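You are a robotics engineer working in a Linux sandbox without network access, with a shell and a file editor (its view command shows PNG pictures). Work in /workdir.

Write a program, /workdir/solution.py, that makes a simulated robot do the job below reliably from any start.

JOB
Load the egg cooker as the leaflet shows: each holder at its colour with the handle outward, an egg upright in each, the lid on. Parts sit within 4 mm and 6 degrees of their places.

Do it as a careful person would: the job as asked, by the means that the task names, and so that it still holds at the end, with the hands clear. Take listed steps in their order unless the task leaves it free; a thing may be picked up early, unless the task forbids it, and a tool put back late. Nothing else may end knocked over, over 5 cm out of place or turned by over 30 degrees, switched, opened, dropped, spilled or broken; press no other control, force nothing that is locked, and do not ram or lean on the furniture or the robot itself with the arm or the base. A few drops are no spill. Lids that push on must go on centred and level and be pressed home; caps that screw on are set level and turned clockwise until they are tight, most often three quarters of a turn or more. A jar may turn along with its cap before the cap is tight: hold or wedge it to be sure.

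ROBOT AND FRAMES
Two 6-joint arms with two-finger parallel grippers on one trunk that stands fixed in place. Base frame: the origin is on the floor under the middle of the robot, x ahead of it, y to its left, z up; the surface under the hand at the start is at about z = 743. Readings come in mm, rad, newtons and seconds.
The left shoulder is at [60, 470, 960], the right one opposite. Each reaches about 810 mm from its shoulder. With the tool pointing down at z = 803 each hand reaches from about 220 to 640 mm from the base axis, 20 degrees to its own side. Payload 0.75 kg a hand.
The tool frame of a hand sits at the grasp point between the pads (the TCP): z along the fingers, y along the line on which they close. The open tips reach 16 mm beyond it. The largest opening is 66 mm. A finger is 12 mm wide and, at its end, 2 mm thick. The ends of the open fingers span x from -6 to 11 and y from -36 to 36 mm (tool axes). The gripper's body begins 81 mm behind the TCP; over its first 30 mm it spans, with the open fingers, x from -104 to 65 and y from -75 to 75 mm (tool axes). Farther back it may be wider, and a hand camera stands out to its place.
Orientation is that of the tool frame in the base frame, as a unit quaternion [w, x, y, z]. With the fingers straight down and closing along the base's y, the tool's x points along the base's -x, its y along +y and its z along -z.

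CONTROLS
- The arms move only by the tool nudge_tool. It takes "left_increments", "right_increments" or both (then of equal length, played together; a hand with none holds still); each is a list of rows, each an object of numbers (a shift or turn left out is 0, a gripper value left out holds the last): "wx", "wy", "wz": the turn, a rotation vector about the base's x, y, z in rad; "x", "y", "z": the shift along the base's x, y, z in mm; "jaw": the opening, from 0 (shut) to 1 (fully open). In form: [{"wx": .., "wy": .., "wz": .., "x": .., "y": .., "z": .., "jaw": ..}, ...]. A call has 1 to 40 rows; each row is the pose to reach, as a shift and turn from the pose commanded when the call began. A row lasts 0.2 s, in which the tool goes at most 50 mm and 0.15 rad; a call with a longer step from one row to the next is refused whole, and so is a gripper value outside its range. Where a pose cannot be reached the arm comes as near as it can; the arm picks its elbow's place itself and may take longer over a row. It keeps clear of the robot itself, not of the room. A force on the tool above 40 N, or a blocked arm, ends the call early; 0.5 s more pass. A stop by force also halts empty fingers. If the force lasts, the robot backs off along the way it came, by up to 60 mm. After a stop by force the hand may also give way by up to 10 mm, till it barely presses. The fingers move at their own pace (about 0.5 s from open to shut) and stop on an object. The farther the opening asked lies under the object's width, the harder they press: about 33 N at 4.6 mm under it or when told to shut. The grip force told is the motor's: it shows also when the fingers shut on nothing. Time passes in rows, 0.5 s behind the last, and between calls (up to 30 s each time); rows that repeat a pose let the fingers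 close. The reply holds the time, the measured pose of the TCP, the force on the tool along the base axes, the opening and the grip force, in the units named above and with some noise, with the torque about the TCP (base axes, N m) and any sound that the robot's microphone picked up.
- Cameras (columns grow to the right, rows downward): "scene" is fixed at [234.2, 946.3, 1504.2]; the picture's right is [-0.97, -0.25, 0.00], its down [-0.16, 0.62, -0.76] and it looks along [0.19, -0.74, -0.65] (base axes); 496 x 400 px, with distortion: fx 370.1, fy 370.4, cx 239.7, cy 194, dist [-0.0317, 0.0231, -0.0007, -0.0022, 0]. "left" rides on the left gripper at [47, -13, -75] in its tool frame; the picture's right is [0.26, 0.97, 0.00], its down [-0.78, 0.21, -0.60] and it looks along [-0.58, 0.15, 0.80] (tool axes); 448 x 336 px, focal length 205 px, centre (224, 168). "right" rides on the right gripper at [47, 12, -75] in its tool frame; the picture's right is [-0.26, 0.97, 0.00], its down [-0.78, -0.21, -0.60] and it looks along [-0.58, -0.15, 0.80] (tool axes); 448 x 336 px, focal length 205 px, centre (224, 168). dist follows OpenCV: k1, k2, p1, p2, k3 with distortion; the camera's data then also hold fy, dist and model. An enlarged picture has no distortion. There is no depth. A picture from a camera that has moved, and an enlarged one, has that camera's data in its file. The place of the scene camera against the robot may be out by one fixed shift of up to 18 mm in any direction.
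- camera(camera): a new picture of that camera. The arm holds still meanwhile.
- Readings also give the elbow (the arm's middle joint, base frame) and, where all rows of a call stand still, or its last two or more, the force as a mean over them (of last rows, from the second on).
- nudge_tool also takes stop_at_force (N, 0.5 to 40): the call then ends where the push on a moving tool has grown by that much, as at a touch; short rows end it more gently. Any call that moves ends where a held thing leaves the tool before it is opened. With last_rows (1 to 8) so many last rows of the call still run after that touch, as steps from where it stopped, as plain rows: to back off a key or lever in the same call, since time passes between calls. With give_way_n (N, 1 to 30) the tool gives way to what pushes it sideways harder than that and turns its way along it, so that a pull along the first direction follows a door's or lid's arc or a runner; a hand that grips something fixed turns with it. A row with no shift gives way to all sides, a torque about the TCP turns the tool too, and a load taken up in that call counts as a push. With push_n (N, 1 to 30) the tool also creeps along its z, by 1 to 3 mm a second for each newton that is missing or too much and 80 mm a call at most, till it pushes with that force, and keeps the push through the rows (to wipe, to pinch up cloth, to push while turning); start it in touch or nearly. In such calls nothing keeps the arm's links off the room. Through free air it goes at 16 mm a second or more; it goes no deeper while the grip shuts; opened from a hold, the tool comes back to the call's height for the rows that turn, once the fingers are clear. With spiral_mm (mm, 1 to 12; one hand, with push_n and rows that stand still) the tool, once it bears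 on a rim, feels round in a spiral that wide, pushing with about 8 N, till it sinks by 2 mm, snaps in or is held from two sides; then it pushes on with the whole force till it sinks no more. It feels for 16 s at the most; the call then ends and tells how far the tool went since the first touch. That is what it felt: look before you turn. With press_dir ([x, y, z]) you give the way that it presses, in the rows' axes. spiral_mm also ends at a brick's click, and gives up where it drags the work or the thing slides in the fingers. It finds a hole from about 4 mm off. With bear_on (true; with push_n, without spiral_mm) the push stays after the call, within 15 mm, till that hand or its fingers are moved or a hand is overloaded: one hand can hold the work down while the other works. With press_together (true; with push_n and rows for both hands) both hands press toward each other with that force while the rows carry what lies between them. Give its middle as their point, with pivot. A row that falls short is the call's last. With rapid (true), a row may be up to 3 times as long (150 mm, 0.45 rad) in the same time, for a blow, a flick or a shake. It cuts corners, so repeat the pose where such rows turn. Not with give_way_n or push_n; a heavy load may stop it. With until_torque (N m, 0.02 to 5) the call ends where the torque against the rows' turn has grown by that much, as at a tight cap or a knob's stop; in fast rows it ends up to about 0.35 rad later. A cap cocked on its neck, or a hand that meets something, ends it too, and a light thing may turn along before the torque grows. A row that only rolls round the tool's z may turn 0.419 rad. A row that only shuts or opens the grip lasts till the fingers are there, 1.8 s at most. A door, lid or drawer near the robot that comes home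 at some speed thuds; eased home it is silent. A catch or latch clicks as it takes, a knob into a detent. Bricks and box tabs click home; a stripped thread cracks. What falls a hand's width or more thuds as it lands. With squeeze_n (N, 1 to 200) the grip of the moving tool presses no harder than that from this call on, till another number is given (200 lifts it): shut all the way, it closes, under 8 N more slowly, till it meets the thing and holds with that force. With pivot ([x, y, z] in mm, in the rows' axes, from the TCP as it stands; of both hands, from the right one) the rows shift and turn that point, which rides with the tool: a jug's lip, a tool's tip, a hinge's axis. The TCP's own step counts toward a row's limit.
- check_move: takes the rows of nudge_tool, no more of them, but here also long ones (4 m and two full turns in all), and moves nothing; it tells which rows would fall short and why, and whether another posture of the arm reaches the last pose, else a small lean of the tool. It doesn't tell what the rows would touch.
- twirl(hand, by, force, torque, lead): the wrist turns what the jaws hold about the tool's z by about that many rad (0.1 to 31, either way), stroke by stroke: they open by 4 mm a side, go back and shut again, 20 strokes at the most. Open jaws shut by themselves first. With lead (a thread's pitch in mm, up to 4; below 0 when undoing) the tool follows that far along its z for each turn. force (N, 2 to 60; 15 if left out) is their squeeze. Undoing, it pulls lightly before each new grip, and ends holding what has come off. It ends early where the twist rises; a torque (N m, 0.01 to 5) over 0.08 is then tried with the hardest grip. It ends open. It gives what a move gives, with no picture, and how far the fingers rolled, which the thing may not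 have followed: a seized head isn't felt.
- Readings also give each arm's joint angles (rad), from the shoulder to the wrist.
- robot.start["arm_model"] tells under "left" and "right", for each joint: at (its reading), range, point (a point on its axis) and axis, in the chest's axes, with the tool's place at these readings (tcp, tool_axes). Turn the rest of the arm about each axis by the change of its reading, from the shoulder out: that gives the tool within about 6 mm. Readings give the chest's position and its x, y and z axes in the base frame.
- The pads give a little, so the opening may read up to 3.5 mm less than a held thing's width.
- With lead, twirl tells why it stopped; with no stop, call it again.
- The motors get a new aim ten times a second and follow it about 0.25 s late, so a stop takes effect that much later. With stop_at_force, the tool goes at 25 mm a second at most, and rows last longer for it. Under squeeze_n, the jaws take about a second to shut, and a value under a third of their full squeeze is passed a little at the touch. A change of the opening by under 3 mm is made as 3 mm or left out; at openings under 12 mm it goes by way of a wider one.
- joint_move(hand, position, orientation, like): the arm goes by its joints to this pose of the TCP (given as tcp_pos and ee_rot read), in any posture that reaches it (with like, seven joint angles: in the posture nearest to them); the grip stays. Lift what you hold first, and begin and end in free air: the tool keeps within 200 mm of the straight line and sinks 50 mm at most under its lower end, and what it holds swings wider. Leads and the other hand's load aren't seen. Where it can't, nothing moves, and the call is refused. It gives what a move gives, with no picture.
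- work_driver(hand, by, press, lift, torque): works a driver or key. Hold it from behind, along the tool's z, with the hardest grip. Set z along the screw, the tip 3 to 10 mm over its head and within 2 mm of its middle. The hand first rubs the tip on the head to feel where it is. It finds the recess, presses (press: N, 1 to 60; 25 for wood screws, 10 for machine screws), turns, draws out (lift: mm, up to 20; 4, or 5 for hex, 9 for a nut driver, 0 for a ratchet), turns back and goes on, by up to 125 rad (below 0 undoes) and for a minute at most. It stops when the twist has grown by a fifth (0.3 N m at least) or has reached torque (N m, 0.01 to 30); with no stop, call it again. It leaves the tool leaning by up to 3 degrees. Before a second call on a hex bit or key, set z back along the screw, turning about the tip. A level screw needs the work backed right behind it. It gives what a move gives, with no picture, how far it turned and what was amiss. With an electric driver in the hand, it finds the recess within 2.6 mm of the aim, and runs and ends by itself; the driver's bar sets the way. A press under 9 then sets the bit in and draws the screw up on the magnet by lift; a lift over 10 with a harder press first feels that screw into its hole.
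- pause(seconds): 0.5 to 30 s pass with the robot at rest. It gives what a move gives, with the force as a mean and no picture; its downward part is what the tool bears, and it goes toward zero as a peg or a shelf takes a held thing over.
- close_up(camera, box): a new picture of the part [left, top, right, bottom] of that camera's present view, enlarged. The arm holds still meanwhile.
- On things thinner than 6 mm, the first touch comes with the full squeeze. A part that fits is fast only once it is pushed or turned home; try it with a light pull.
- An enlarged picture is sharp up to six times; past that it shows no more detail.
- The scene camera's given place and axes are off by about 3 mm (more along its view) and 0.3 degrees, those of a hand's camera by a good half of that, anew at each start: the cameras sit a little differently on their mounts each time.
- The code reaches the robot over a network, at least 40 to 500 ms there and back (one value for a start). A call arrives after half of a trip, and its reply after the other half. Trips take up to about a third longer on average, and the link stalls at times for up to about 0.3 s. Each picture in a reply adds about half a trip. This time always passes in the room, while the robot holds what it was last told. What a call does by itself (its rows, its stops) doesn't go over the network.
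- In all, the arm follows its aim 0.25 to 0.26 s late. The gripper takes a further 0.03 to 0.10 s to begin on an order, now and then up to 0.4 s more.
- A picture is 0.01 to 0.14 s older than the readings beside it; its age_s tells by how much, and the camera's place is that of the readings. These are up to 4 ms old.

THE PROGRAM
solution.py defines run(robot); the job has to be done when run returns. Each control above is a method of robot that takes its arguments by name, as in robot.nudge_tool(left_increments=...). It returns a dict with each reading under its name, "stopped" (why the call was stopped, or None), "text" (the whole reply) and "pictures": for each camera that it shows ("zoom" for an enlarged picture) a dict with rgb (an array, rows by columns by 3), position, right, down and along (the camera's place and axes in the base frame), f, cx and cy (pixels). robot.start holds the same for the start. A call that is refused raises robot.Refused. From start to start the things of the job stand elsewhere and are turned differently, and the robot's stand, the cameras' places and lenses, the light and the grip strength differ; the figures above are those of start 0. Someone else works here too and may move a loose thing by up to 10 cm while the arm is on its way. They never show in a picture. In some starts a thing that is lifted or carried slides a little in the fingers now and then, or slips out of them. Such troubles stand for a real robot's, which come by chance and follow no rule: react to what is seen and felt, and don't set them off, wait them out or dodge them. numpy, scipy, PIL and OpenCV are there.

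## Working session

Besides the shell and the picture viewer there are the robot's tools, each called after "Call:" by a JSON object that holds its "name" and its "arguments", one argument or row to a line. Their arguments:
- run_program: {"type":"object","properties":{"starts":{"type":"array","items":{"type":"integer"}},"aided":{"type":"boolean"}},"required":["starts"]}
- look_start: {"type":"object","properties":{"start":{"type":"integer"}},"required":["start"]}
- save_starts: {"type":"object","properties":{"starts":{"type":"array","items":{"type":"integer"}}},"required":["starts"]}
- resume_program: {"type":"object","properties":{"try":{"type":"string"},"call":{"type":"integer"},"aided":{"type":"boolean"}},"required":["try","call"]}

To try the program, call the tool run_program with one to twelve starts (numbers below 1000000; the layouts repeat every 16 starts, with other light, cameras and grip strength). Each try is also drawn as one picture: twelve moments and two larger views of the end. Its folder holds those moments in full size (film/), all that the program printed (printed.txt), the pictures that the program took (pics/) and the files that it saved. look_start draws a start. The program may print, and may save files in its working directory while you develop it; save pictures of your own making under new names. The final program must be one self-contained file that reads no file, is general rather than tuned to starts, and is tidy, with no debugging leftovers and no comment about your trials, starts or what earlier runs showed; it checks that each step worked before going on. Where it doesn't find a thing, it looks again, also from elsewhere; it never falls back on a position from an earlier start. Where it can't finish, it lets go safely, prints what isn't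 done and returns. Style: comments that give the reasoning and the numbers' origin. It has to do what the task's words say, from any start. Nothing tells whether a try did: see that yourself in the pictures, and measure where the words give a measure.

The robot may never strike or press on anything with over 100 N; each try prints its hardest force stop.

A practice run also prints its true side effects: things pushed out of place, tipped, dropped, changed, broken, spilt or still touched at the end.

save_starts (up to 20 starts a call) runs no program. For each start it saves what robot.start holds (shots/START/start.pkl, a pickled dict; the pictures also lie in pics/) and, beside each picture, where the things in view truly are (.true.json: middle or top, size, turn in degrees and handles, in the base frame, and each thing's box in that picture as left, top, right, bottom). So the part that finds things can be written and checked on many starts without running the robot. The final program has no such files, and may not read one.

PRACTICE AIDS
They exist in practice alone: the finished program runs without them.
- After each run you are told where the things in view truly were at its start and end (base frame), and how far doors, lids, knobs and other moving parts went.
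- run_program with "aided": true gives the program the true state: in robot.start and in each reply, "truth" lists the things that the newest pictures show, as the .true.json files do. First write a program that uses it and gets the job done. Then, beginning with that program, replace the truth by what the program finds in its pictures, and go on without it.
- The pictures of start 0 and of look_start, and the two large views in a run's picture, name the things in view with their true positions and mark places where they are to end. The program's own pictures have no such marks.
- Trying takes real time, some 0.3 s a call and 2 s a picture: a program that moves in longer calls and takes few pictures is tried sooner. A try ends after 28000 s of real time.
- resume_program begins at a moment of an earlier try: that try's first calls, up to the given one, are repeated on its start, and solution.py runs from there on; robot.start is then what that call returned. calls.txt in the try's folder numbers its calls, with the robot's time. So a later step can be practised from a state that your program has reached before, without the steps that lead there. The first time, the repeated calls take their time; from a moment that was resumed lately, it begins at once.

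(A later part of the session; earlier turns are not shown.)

Call:
{"name": "run_program", "arguments": {
  "starts": [930000,930001,930002,930003,930004,930005,930006,930007,930008,930009,930010,930011]
}}

```text
start 930000: the program ran to its end; ended at 4713 s after 2369 calls; force stops 0; side effects: none; picture: runs/058_start930000/film.png
truly, at the start (base frame, mm): element guard middle [368.0, 327.0, 765.0], turned 39.0 degrees; holder grid middle [661.0, 406.0, 774.0], turned 69.0 degrees; red egg holder middle [738.0, -118.0, 805.0], turned 75.0 degrees; brown egg middle [600.0, -350.0, 782.0], turned -63.0 degrees; yellow egg holder middle [435.0, 96.0, 805.0], turned -119.0 degrees; brown egg middle [630.0, -408.0, 782.0], turned -63.0 degrees; green egg holder middle [649.0, -157.0, 805.0], turned 117.0 degrees; brown egg middle [659.0, -320.0, 782.0], turned -63.0 degrees; blue egg holder middle [561.0, -206.0, 805.0], turned -83.0 degrees; brown egg middle [689.0, -378.0, 782.0], turned -63.0 degrees; white egg holder middle [687.0, 3.0, 805.0], turned -50.0 degrees; brown egg middle [872.0, -215.0, 776.0], turned -164.0 degrees; black egg holder middle [461.0, -148.0, 805.0], turned 152.0 degrees; brown egg middle [797.0, -197.0, 776.0], turned -104.0 degrees; cooker lid middle [764.0, 647.0, 764.0], turned -176.0 degrees
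truly, at the end (base frame, mm): element guard middle [582.0, 145.0, 795.0], turned -87.0 degrees; holder grid middle [581.0, 146.0, 816.0], turned 93.0 degrees; red egg holder middle [535.0, 214.0, 847.0], turned 93.0 degrees; brown egg middle [620.0, 148.0, 824.0], turned -1.0 degrees; yellow egg holder middle [539.0, 143.0, 847.0], turned 93.0 degrees; brown egg middle [615.0, 218.0, 824.0], turned 44.0 degrees; green egg holder middle [541.0, 74.0, 847.0], turned 93.0 degrees; brown egg middle [623.0, 77.0, 824.0], turned -123.0 degrees; blue egg holder middle [620.0, 218.0, 847.0], turned -87.0 degrees; brown egg middle [540.0, 214.0, 824.0], turned -179.0 degrees; white egg holder middle [625.0, 148.0, 847.0], turned -87.0 degrees; brown egg middle [872.0, -215.0, 776.0], turned -164.0 degrees; black egg holder middle [628.0, 77.0, 847.0], turned -87.0 degrees; brown egg middle [543.0, 143.0, 824.0], turned 125.0 degrees; cooker lid middle [764.0, 647.0, 764.0], turned -176.0 degrees
Trouble: the egg may have fallen over
Trouble: no hand can get at the egg
Trouble: no hand can get at the egg
Trouble: no hand can get at the egg
Trouble: no hand can get at the egg
Trouble: no hand can get at the egg
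Trouble: no hand can get at the egg
Trouble: no hand can get at the egg
Trouble: no hand can get at the egg
Trouble: no hand can get at the egg
Trouble: no hand can get at the egg
Trouble: no hand can get at the egg
Giving up: nothing more may go in while a part is out of its place
Not in place: the egg for the green mark, the lid

start 930001: the program ran to its end; ended at 2042 s after 1047 calls; force stops 0; side effects: none; picture: runs/058_start930001/film.png
truly, at the start (base frame, mm): element guard middle [338.0, 428.0, 761.0], turned 134.0 degrees; holder grid middle [606.0, 482.0, 770.0], turned 104.0 degrees; red egg holder middle [713.0, -118.0, 801.0], turned 98.0 degrees; brown egg middle [630.0, -219.0, 778.0], turned -79.0 degrees; yellow egg holder middle [450.0, -3.0, 801.0], turned 84.0 degrees; brown egg middle [642.0, -284.0, 778.0], turned -79.0 degrees; green egg holder middle [564.0, -61.0, 801.0], turned 105.0 degrees; brown egg middle [694.0, -206.0, 778.0], turned -79.0 degrees; blue egg holder middle [498.0, -199.0, 801.0], turned -79.0 degrees; brown egg middle [636.0, -374.0, 772.0], turned -138.0 degrees; white egg holder middle [637.0, -2.0, 801.0], turned -101.0 degrees; brown egg middle [759.0, -193.0, 778.0], turned -79.0 degrees; black egg holder middle [364.0, -90.0, 801.0], turned 52.0 degrees; brown egg middle [772.0, -258.0, 778.0], turned -79.0 degrees; cooker lid middle [351.0, 679.0, 760.0], turned -9.0 degrees
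truly, at the end (base frame, mm): element guard middle [521.0, 183.0, 791.0], turned 103.0 degrees; holder grid middle [520.0, 184.0, 812.0], turned 103.0 degrees; red egg holder middle [461.0, 242.0, 843.0], turned 103.0 degrees; brown egg middle [543.0, 261.0, 820.0], turned 72.0 degrees; yellow egg holder middle [477.0, 174.0, 843.0], turned 104.0 degrees; brown egg middle [559.0, 192.0, 820.0], turned 8.0 degrees; green egg holder middle [494.0, 106.0, 843.0], turned 104.0 degrees; brown egg middle [499.0, 107.0, 820.0], turned -63.0 degrees; blue egg holder middle [547.0, 262.0, 843.0], turned -77.0 degrees; brown egg middle [574.0, 126.0, 820.0], turned -88.0 degrees; white egg holder middle [563.0, 193.0, 843.0], turned -77.0 degrees; brown egg middle [465.0, 243.0, 820.0], turned 178.0 degrees; black egg holder middle [578.0, 127.0, 843.0], turned -76.0 degrees; brown egg middle [482.0, 175.0, 820.0], turned -110.0 degrees; cooker lid middle [522.0, 183.0, 864.0], turned -77.0 degrees
The egg cooker is loaded.

start 930002: the program ran to its end; ended at 2498 s after 1117 calls; force stops 0; side effects: none; picture: runs/058_start930002/film.png
truly, at the start (base frame, mm): element guard middle [358.0, 341.0, 748.0], turned 1.0 degrees; holder grid middle [779.0, 325.0, 757.0], turned -94.0 degrees; red egg holder middle [608.0, -290.0, 788.0], turned 75.0 degrees; brown egg middle [517.0, -377.0, 766.0], turned -94.0 degrees; yellow egg holder middle [394.0, -91.0, 788.0], turned 114.0 degrees; brown egg middle [512.0, -443.0, 766.0], turned -94.0 degrees; green egg holder middle [618.0, -204.0, 788.0], turned 97.0 degrees; brown egg middle [583.0, -382.0, 766.0], turned -94.0 degrees; blue egg holder middle [423.0, -323.0, 788.0], turned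 -109.0 degrees; brown egg middle [578.0, -448.0, 766.0], turned -94.0 degrees; white egg holder middle [491.0, -135.0, 788.0], turned -95.0 degrees; brown egg middle [770.0, -365.0, 760.0], turned -6.0 degrees; black egg holder middle [471.0, -236.0, 788.0], turned -48.0 degrees; brown egg middle [775.0, -431.0, 760.0], turned 101.0 degrees; cooker lid middle [737.0, 523.0, 747.0], turned 7.0 degrees; egg board middle [580.0, -415.0, 741.0], turned -94.0 degrees
truly, at the end (base frame, mm): element guard middle [550.0, 45.0, 778.0], turned 88.0 degrees; holder grid middle [549.0, 44.0, 799.0], turned -92.0 degrees; red egg holder middle [509.0, 115.0, 830.0], turned 88.0 degrees; brown egg middle [589.0, 41.0, 807.0], turned -71.0 degrees; yellow egg holder middle [506.0, 45.0, 830.0], turned 90.0 degrees; brown egg middle [586.0, -28.0, 807.0], turned -53.0 degrees; green egg holder middle [503.0, -24.0, 830.0], turned 88.0 degrees; brown egg middle [508.0, -23.0, 807.0], turned -99.0 degrees; blue egg holder middle [594.0, 111.0, 830.0], turned -92.0 degrees; brown egg middle [589.0, 112.0, 807.0], turned -34.0 degrees; white egg holder middle [594.0, 41.0, 830.0], turned -92.0 degrees; brown egg middle [514.0, 115.0, 807.0], turned 173.0 degrees; black egg holder middle [591.0, -28.0, 830.0], turned -92.0 degrees; brown egg middle [511.0, 45.0, 807.0], turned -120.0 degrees; cooker lid middle [549.0, 43.0, 851.0], turned -92.0 degrees
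The egg cooker is loaded.

start 930003: the program ran to its end; ended at 2267 s after 973 calls; force stops 0; side effects: none; picture: runs/058_start930003/film.png
truly, at the start (base frame, mm): element guard middle [297.0, 335.0, 751.0], turned -110.0 degrees; holder grid middle [538.0, 449.0, 760.0], turned -111.0 degrees; red egg holder middle [623.0, -192.0, 791.0], turned 96.0 degrees; brown egg middle [569.0, -289.0, 769.0], turned -79.0 degrees; yellow egg holder middle [357.0, 8.0, 791.0], turned -179.0 degrees; brown egg middle [399.0, -338.0, 763.0], turned -95.0 degrees; green egg holder middle [607.0, -84.0, 791.0], turned 77.0 degrees; brown egg middle [633.0, -276.0, 769.0], turned -79.0 degrees; blue egg holder middle [338.0, -83.0, 791.0], turned 152.0 degrees; brown egg middle [646.0, -340.0, 769.0], turned -79.0 degrees; white egg holder middle [612.0, 5.0, 791.0], turned -170.0 degrees; brown egg middle [698.0, -263.0, 769.0], turned -79.0 degrees; black egg holder middle [465.0, -51.0, 791.0], turned -163.0 degrees; brown egg middle [711.0, -327.0, 769.0], turned -79.0 degrees; cooker lid middle [579.0, 662.0, 750.0], turned 13.0 degrees; egg board middle [640.0, -308.0, 744.0], turned -79.0 degrees
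truly, at the end (base frame, mm): element guard middle [502.0, 165.0, 781.0], turned -82.0 degrees; holder grid middle [502.0, 164.0, 802.0], turned 98.0 degrees; red egg holder middle [449.0, 227.0, 833.0], turned 98.0 degrees; brown egg middle [541.0, 169.0, 810.0], turned 1.0 degrees; yellow egg holder middle [461.0, 157.0, 833.0], turned 98.0 degrees; brown egg middle [549.0, 100.0, 810.0], turned -45.0 degrees; green egg holder middle [469.0, 90.0, 833.0], turned 98.0 degrees; brown egg middle [474.0, 90.0, 810.0], turned -110.0 degrees; blue egg holder middle [535.0, 239.0, 833.0], turned -81.0 degrees; brown egg middle [530.0, 238.0, 810.0], turned 103.0 degrees; white egg holder middle [546.0, 170.0, 833.0], turned -82.0 degrees; brown egg middle [454.0, 227.0, 810.0], turned -167.0 degrees; black egg holder middle [554.0, 100.0, 833.0], turned -82.0 degrees; brown egg middle [465.0, 158.0, 810.0], turned -115.0 degrees; cooker lid middle [505.0, 164.0, 854.0], turned -82.0 degrees
The egg cooker is loaded.

start 930004: the program ran to its end; ended at 2151 s after 1080 calls; force stops 0; side effects: none; picture: runs/058_start930004/film.png
truly, at the start (base frame, mm): element guard middle [458.0, 383.0, 753.0], turned 16.0 degrees; holder grid middle [691.0, 413.0, 762.0], turned -70.0 degrees; red egg holder middle [629.0, -208.0, 793.0], turned 98.0 degrees; brown egg middle [534.0, -316.0, 771.0], turned -82.0 degrees; yellow egg holder middle [391.0, -81.0, 793.0], turned 145.0 degrees; brown egg middle [643.0, -453.0, 765.0], turned 69.0 degrees; green egg holder middle [521.0, -107.0, 793.0], turned -54.0 degrees; brown egg middle [599.0, -306.0, 771.0], turned -82.0 degrees; blue egg holder middle [506.0, -233.0, 793.0], turned 120.0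 degrees; brown egg middle [609.0, -372.0, 771.0], turned -82.0 degrees; white egg holder middle [626.0, -65.0, 793.0], turned -84.0 degrees; brown egg middle [665.0, -297.0, 771.0], turned -82.0 degrees; black egg holder middle [389.0, -190.0, 793.0], turned 78.0 degrees; brown egg middle [783.0, -377.0, 765.0], turned -17.0 degrees; cooker lid middle [454.0, 615.0, 752.0], turned 30.0 degrees; egg board middle [604.0, -339.0, 746.0], turned -82.0 degrees
truly, at the end (base frame, mm): element guard middle [519.0, 105.0, 783.0], turned -79.0 degrees; holder grid middle [519.0, 106.0, 804.0], turned -78.0 degrees; red egg holder middle [461.0, 165.0, 835.0], turned 102.0 degrees; brown egg middle [570.0, 45.0, 812.0], turned -46.0 degrees; yellow egg holder middle [478.0, 96.0, 835.0], turned 102.0 degrees; brown egg middle [496.0, 29.0, 812.0], turned 30.0 degrees; green egg holder middle [491.0, 28.0, 835.0], turned 101.0 degrees; brown egg middle [542.0, 181.0, 812.0], turned 40.0 degrees; blue egg holder middle [547.0, 182.0, 835.0], turned -78.0 degrees; brown egg middle [557.0, 115.0, 812.0], turned -21.0 degrees; white egg holder middle [561.0, 116.0, 835.0], turned -78.0 degrees; brown egg middle [482.0, 97.0, 812.0], turned 170.0 degrees; black egg holder middle [574.0, 46.0, 835.0], turned -78.0 degrees; brown egg middle [466.0, 166.0, 812.0], turned -91.0 degrees; cooker lid middle [520.0, 104.0, 856.0], turned -79.0 degrees
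The egg cooker is loaded.

start 930005: the program ran to its end; ended at 2047 s after 1072 calls; force stops 0; side effects: none; picture: runs/058_start930005/film.png
truly, at the start (base frame, mm): element guard middle [394.0, 415.0, 757.0], turned 84.0 degrees; holder grid middle [784.0, 405.0, 766.0], turned 21.0 degrees; red egg holder middle [563.0, -200.0, 797.0], turned 80.0 degrees; brown egg middle [369.0, -207.0, 768.0], turned -80.0 degrees; yellow egg holder middle [385.0, -75.0, 797.0], turned 104.0 degrees; brown egg middle [444.0, -275.0, 768.0], turned 35.0 degrees; green egg holder middle [616.0, -109.0, 797.0], turned -19.0 degrees; brown egg middle [627.0, -308.0, 774.0], turned -75.0 degrees; blue egg holder middle [459.0, -187.0, 797.0], turned 5.0 degrees; brown egg middle [644.0, -372.0, 774.0], turned -75.0 degrees; white egg holder middle [616.0, -24.0, 797.0], turned 88.0 degrees; brown egg middle [690.0, -291.0, 774.0], turned -75.0 degrees; black egg holder middle [350.0, 42.0, 797.0], turned -58.0 degrees; brown egg middle [708.0, -354.0, 774.0], turned -75.0 degrees; cooker lid middle [676.0, 653.0, 756.0], turned -5.0 degrees
truly, at the end (base frame, mm): element guard middle [512.0, 144.0, 787.0], turned 89.0 degrees; holder grid middle [511.0, 144.0, 808.0], turned -92.0 degrees; red egg holder middle [471.0, 214.0, 839.0], turned 88.0 degrees; brown egg middle [549.0, 71.0, 816.0], turned -61.0 degrees; yellow egg holder middle [467.0, 146.0, 839.0], turned 88.0 degrees; brown egg middle [550.0, 142.0, 816.0], turned 82.0 degrees; green egg holder middle [466.0, 74.0, 839.0], turned 88.0 degrees; brown egg middle [551.0, 213.0, 816.0], turned 42.0 degrees; blue egg holder middle [556.0, 212.0, 839.0], turned -92.0 degrees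; brown egg middle [471.0, 74.0, 816.0], turned -115.0 degrees; white egg holder middle [555.0, 141.0, 839.0], turned -91.0 degrees; brown egg middle [471.0, 145.0, 816.0], turned -155.0 degrees; black egg holder middle [553.0, 71.0, 839.0], turned -92.0 degrees; brown egg middle [475.0, 214.0, 816.0], turned -165.0 degrees; cooker lid middle [512.0, 146.0, 860.0], turned -91.0 degrees
The egg cooker is loaded.

start 930006: the program ran to its end; ended at 2251 s after 1072 calls; force stops 0; side effects: none; picture: runs/058_start930006/film.png
truly, at the start (base frame, mm): element guard middle [458.0, 400.0, 755.0], turned -114.0 degrees; holder grid middle [747.0, 425.0, 764.0], turned -158.0 degrees; red egg holder middle [595.0, -194.0, 795.0], turned 101.0 degrees; brown egg middle [547.0, -299.0, 773.0], turned -84.0 degrees; yellow egg holder middle [364.0, 39.0, 795.0], turned -138.0 degrees; brown egg middle [470.0, -420.0, 767.0], turned 153.0 degrees; green egg holder middle [585.0, -119.0, 795.0], turned 94.0 degrees; brown egg middle [613.0, -291.0, 773.0], turned -84.0 degrees; blue egg holder middle [450.0, -252.0, 795.0], turned -92.0 degrees; brown egg middle [631.0, -436.0, 767.0], turned 13.0 degrees; white egg holder middle [617.0, -37.0, 795.0], turned 124.0 degrees; brown egg middle [678.0, -284.0, 773.0], turned -84.0 degrees; black egg holder middle [399.0, -98.0, 795.0], turned -96.0 degrees; brown egg middle [774.0, -363.0, 767.0], turned -60.0 degrees; cooker lid middle [408.0, 620.0, 754.0], turned 0.0 degrees
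truly, at the end (base frame, mm): element guard middle [517.0, 129.0, 785.0], turned 95.0 degrees; holder grid middle [516.0, 128.0, 806.0], turned 96.0 degrees; red egg holder middle [465.0, 194.0, 837.0], turned 96.0 degrees; brown egg middle [553.0, 131.0, 814.0], turned -29.0 degrees; yellow egg holder middle [474.0, 124.0, 837.0], turned 95.0 degrees; brown egg middle [562.0, 62.0, 814.0], turned -178.0 degrees; green egg holder middle [482.0, 53.0, 837.0], turned 96.0 degrees; brown egg middle [486.0, 54.0, 814.0], turned -140.0 degrees; blue egg holder middle [553.0, 201.0, 837.0], turned -85.0 degrees; brown egg middle [548.0, 201.0, 814.0], turned 133.0 degrees; white egg holder middle [558.0, 131.0, 837.0], turned -85.0 degrees; brown egg middle [478.0, 124.0, 814.0], turned -151.0 degrees; black egg holder middle [566.0, 63.0, 837.0], turned -84.0 degrees; brown egg middle [469.0, 194.0, 814.0], turned -127.0 degrees; cooker lid middle [517.0, 130.0, 858.0], turned -84.0 degrees
The egg cooker is loaded.

start 930007: the program ran to its end; ended at 3373 s after 1683 calls; force stops 0; side effects: none; picture: runs/058_start930007/film.png
truly, at the start (base frame, mm): element guard middle [427.0, 406.0, 752.0], turned 128.0 degrees; holder grid middle [809.0, 417.0, 761.0], turned -91.0 degrees; red egg holder middle [658.0, -188.0, 792.0], turned 68.0 degrees; brown egg middle [569.0, -268.0, 769.0], turned -93.0 degrees; yellow egg holder middle [459.0, -51.0, 792.0], turned 20.0 degrees; brown egg middle [522.0, -435.0, 763.0], turned 171.0 degrees; green egg holder middle [566.0, -25.0, 792.0], turned 85.0 degrees; brown egg middle [635.0, -272.0, 769.0], turned -93.0 degrees; blue egg holder middle [400.0, -134.0, 792.0], turned 173.0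 degrees; brown egg middle [591.0, -424.0, 763.0], turned -124.0 degrees; white egg holder middle [749.0, 3.0, 792.0], turned -74.0 degrees; brown egg middle [701.0, -275.0, 769.0], turned -93.0 degrees; black egg holder middle [547.0, -120.0, 792.0], turned -117.0 degrees; brown egg middle [779.0, -264.0, 763.0], turned 15.0 degrees; cooker lid middle [572.0, 667.0, 751.0], turned 51.0 degrees; egg board middle [633.0, -304.0, 745.0], turned -93.0 degrees
truly, at the end (base frame, mm): element guard middle [593.0, 152.0, 782.0], turned 87.0 degrees; holder grid middle [594.0, 153.0, 803.0], turned 87.0 degrees; red egg holder middle [554.0, 225.0, 834.0], turned 87.0 degrees; brown egg middle [559.0, 224.0, 811.0], turned 52.0 degrees; yellow egg holder middle [550.0, 156.0, 834.0], turned 87.0 degrees; brown egg middle [628.0, 83.0, 811.0], turned -120.0 degrees; green egg holder middle [547.0, 87.0, 834.0], turned 87.0 degrees; brown egg middle [551.0, 87.0, 811.0], turned 111.0 degrees; blue egg holder middle [641.0, 221.0, 834.0], turned -94.0 degrees; brown egg middle [632.0, 153.0, 811.0], turned -96.0 degrees; white egg holder middle [637.0, 152.0, 834.0], turned -93.0 degrees; brown egg middle [554.0, 156.0, 811.0], turned 96.0 degrees; black egg holder middle [633.0, 82.0, 834.0], turned -93.0 degrees; brown egg middle [636.0, 222.0, 811.0], turned -123.0 degrees; cooker lid middle [594.0, 153.0, 855.0], turned 87.0 degrees
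Trouble: the left arm cannot reach that pose
Trouble: the egg does not fit its place as it is held
Trouble: the egg does not fit its place as it is held
The egg cooker is loaded.

start 930008: the program ran to its end; ended at 2392 s after 1091 calls; force stops 0; side effects: none; picture: runs/058_start930008/film.png
truly, at the start (base frame, mm): element guard middle [408.0, 433.0, 761.0], turned 0.0 degrees; holder grid middle [718.0, 465.0, 770.0], turned -82.0 degrees; red egg holder middle [581.0, -134.0, 801.0], turned 87.0 degrees; brown egg middle [426.0, -305.0, 773.0], turned -30.0 degrees; yellow egg holder middle [365.0, 98.0, 801.0], turned -80.0 degrees; brown egg middle [515.0, -285.0, 779.0], turned -92.0 degrees; green egg holder middle [463.0, 4.0, 801.0], turned 61.0 degrees; brown egg middle [583.0, -222.0, 779.0], turned -92.0 degrees; blue egg holder middle [327.0, -136.0, 801.0], turned 71.0 degrees; brown egg middle [468.0, -403.0, 773.0], turned 1.0 degrees; white egg holder middle [571.0, -1.0, 801.0], turned -59.0 degrees; brown egg middle [649.0, -225.0, 779.0], turned -92.0 degrees; black egg holder middle [416.0, -101.0, 801.0], turned -96.0 degrees; brown egg middle [647.0, -291.0, 779.0], turned -92.0 degrees; cooker lid middle [517.0, 664.0, 760.0], turned -6.0 degrees; egg board middle [582.0, -255.0, 754.0], turned -92.0 degrees
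truly, at the end (base frame, mm): element guard middle [513.0, 204.0, 791.0], turned 89.0 degrees; holder grid middle [510.0, 204.0, 812.0], turned -91.0 degrees; red egg holder middle [469.0, 274.0, 843.0], turned 89.0 degrees; brown egg middle [549.0, 133.0, 820.0], turned -32.0 degrees; yellow egg holder middle [468.0, 204.0, 843.0], turned 89.0 degrees; brown egg middle [550.0, 273.0, 820.0], turned 23.0 degrees; green egg holder middle [467.0, 134.0, 843.0], turned 90.0 degrees; brown egg middle [471.0, 134.0, 820.0], turned -147.0 degrees; blue egg holder middle [554.0, 272.0, 843.0], turned -91.0 degrees; brown egg middle [550.0, 202.0, 820.0], turned 42.0 degrees; white egg holder middle [555.0, 202.0, 843.0], turned -91.0 degrees; brown egg middle [474.0, 274.0, 820.0], turned -171.0 degrees; black egg holder middle [553.0, 134.0, 843.0], turned -91.0 degrees; brown egg middle [473.0, 204.0, 820.0], turned 166.0 degrees; cooker lid middle [513.0, 204.0, 864.0], turned -91.0 degrees
The egg cooker is loaded.

start 930009: the program ran to its end; ended at 5561 s after 2167 calls; force stops 0; side effects: none; picture: runs/058_start930009/film.png
truly, at the start (base frame, mm): element guard middle [308.0, 450.0, 765.0], turned -97.0 degrees; holder grid middle [521.0, 484.0, 774.0], turned 110.0 degrees; red egg holder middle [670.0, 38.0, 805.0], turned -57.0 degrees; brown egg middle [520.0, -238.0, 782.0], turned -68.0 degrees; yellow egg holder middle [326.0, 115.0, 805.0], turned 30.0 degrees; brown egg middle [545.0, -299.0, 782.0], turned -68.0 degrees; green egg holder middle [530.0, -35.0, 805.0], turned 128.0 degrees; brown egg middle [581.0, -213.0, 782.0], turned -68.0 degrees; blue egg holder middle [538.0, -113.0, 805.0], turned -84.0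 degrees; brown egg middle [606.0, -274.0, 782.0], turned -68.0 degrees; white egg holder middle [581.0, 59.0, 805.0], turned -77.0 degrees; brown egg middle [730.0, -152.0, 776.0], turned 106.0 degrees; black egg holder middle [315.0, -14.0, 805.0], turned -149.0 degrees; brown egg middle [667.0, -249.0, 782.0], turned -68.0 degrees; cooker lid middle [443.0, 723.0, 764.0], turned 99.0 degrees
truly, at the end (base frame, mm): element guard middle [481.0, 214.0, 795.0], turned -78.0 degrees; holder grid middle [479.0, 213.0, 816.0], turned 103.0 degrees; red egg holder middle [421.0, 272.0, 847.0], turned 104.0 degrees; brown egg middle [517.0, 222.0, 824.0], turned 5.0 degrees; yellow egg holder middle [437.0, 204.0, 847.0], turned 102.0 degrees; brown egg middle [533.0, 153.0, 824.0], turned -63.0 degrees; green egg holder middle [451.0, 136.0, 847.0], turned 103.0 degrees; brown egg middle [456.0, 137.0, 824.0], turned -106.0 degrees; blue egg holder middle [506.0, 291.0, 847.0], turned -77.0 degrees; brown egg middle [501.0, 290.0, 824.0], turned 73.0 degrees; white egg holder middle [521.0, 223.0, 847.0], turned -78.0 degrees; brown egg middle [426.0, 273.0, 824.0], turned 25.0 degrees; black egg holder middle [538.0, 154.0, 847.0], turned -77.0 degrees; brown egg middle [441.0, 205.0, 824.0], turned -145.0 degrees; cooker lid middle [490.0, 263.0, 902.0], turned 135.0 degrees
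Trouble: the element guard does not fit its place as it is held
Trouble: the left arm did not finish its move: stopped in row 16 (left hand): the held thing left the tool; the commanded pose is now the measured one
Trouble: the lid is not found
Trouble: the lid is not found
Trouble: the lid is not found
Trouble: the lid is not found
Trouble: the lid is not found
Trouble: the lid is not found
Trouble: the lid is not found
Giving up: nothing more may go in while a part is out of its place
Not in place: the lid

start 930010: the program ran to its end; ended at 2347 s after 1072 calls; force stops 0; side effects: none; picture: runs/058_start930010/film.png
truly, at the start (base frame, mm): element guard middle [505.0, 334.0, 750.0], turned 4.0 degrees; holder grid middle [749.0, 289.0, 759.0], turned 77.0 degrees; red egg holder middle [581.0, -246.0, 790.0], turned 91.0 degrees; brown egg middle [383.0, -343.0, 761.0], turned 83.0 degrees; yellow egg holder middle [408.0, -34.0, 790.0], turned -146.0 degrees; brown egg middle [337.0, -400.0, 761.0], turned -87.0 degrees; green egg holder middle [626.0, -166.0, 790.0], turned 89.0 degrees; brown egg middle [590.0, -349.0, 767.0], turned -102.0 degrees; blue egg holder middle [310.0, -189.0, 790.0], turned -106.0 degrees; brown egg middle [577.0, -414.0, 767.0], turned -102.0 degrees; white egg holder middle [600.0, -76.0, 790.0], turned -89.0 degrees; brown egg middle [655.0, -363.0, 767.0], turned -102.0 degrees; black egg holder middle [420.0, -143.0, 790.0], turned -114.0 degrees; brown egg middle [641.0, -427.0, 767.0], turned -102.0 degrees; cooker lid middle [711.0, 528.0, 749.0], turned 138.0 degrees; egg board middle [583.0, -381.0, 743.0], turned -102.0 degrees
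truly, at the end (base frame, mm): element guard middle [550.0, 102.0, 780.0], turned -103.0 degrees; holder grid middle [550.0, 102.0, 801.0], turned 77.0 degrees; red egg holder middle [524.0, 180.0, 832.0], turned 77.0 degrees; brown egg middle [587.0, 95.0, 809.0], turned 132.0 degrees; yellow egg holder middle [509.0, 111.0, 832.0], turned 78.0 degrees; brown egg middle [573.0, 26.0, 809.0], turned -69.0 degrees; green egg holder middle [494.0, 44.0, 832.0], turned 77.0 degrees; brown egg middle [498.0, 43.0, 809.0], turned -74.0 degrees; blue egg holder middle [609.0, 159.0, 832.0], turned -103.0 degrees; brown egg middle [604.0, 160.0, 809.0], turned -7.0 degrees; white egg holder middle [592.0, 94.0, 832.0], turned -103.0 degrees; brown egg middle [528.0, 179.0, 809.0], turned 99.0 degrees; black egg holder middle [578.0, 25.0, 832.0], turned -102.0 degrees; brown egg middle [514.0, 110.0, 809.0], turned -123.0 degrees; cooker lid middle [553.0, 103.0, 853.0], turned 77.0 degrees
The egg cooker is loaded.

start 930011: the program ran to its end; ended at 2075 s after 1110 calls; force stops 0; side effects: none; picture: runs/058_start930011/film.png
truly, at the start (base frame, mm): element guard middle [405.0, 359.0, 762.0], turned -120.0 degrees; holder grid middle [729.0, 399.0, 771.0], turned -170.0 degrees; red egg holder middle [588.0, -230.0, 802.0], turned 99.0 degrees; brown egg middle [590.0, -338.0, 780.0], turned -90.0 degrees; yellow egg holder middle [349.0, 77.0, 802.0], turned -68.0 degrees; brown egg middle [496.0, -311.0, 774.0], turned -62.0 degrees; green egg holder middle [631.0, -122.0, 802.0], turned 94.0 degrees; brown egg middle [656.0, -338.0, 780.0], turned -90.0 degrees; blue egg holder middle [374.0, -197.0, 802.0], turned 170.0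 degrees; brown egg middle [656.0, -404.0, 780.0], turned -90.0 degrees; white egg holder middle [624.0, -45.0, 802.0], turned -90.0 degrees; brown egg middle [722.0, -338.0, 780.0], turned -90.0 degrees; black egg holder middle [457.0, -111.0, 802.0], turned -69.0 degrees; brown egg middle [722.0, -404.0, 780.0], turned -90.0 degrees; cooker lid middle [608.0, 601.0, 761.0], turned -169.0 degrees; egg board middle [656.0, -371.0, 755.0], turned -90.0 degrees
truly, at the end (base frame, mm): element guard middle [553.0, 128.0, 792.0], turned 87.0 degrees; holder grid middle [555.0, 127.0, 813.0], turned 88.0 degrees; red egg holder middle [514.0, 199.0, 844.0], turned 88.0 degrees; brown egg middle [593.0, 125.0, 821.0], turned -42.0 degrees; yellow egg holder middle [513.0, 128.0, 844.0], turned 88.0 degrees; brown egg middle [590.0, 55.0, 821.0], turned -43.0 degrees; green egg holder middle [508.0, 60.0, 844.0], turned 88.0 degrees; brown egg middle [513.0, 60.0, 821.0], turned -128.0 degrees; blue egg holder middle [601.0, 195.0, 844.0], turned -93.0 degrees; brown egg middle [596.0, 195.0, 821.0], turned 29.0 degrees; white egg holder middle [598.0, 125.0, 844.0], turned -93.0 degrees; brown egg middle [518.0, 198.0, 821.0], turned -161.0 degrees; black egg holder middle [594.0, 55.0, 844.0], turned -92.0 degrees; brown egg middle [517.0, 128.0, 821.0], turned -53.0 degrees; cooker lid middle [554.0, 127.0, 865.0], turned 87.0 degrees
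The egg cooker is loaded.
```

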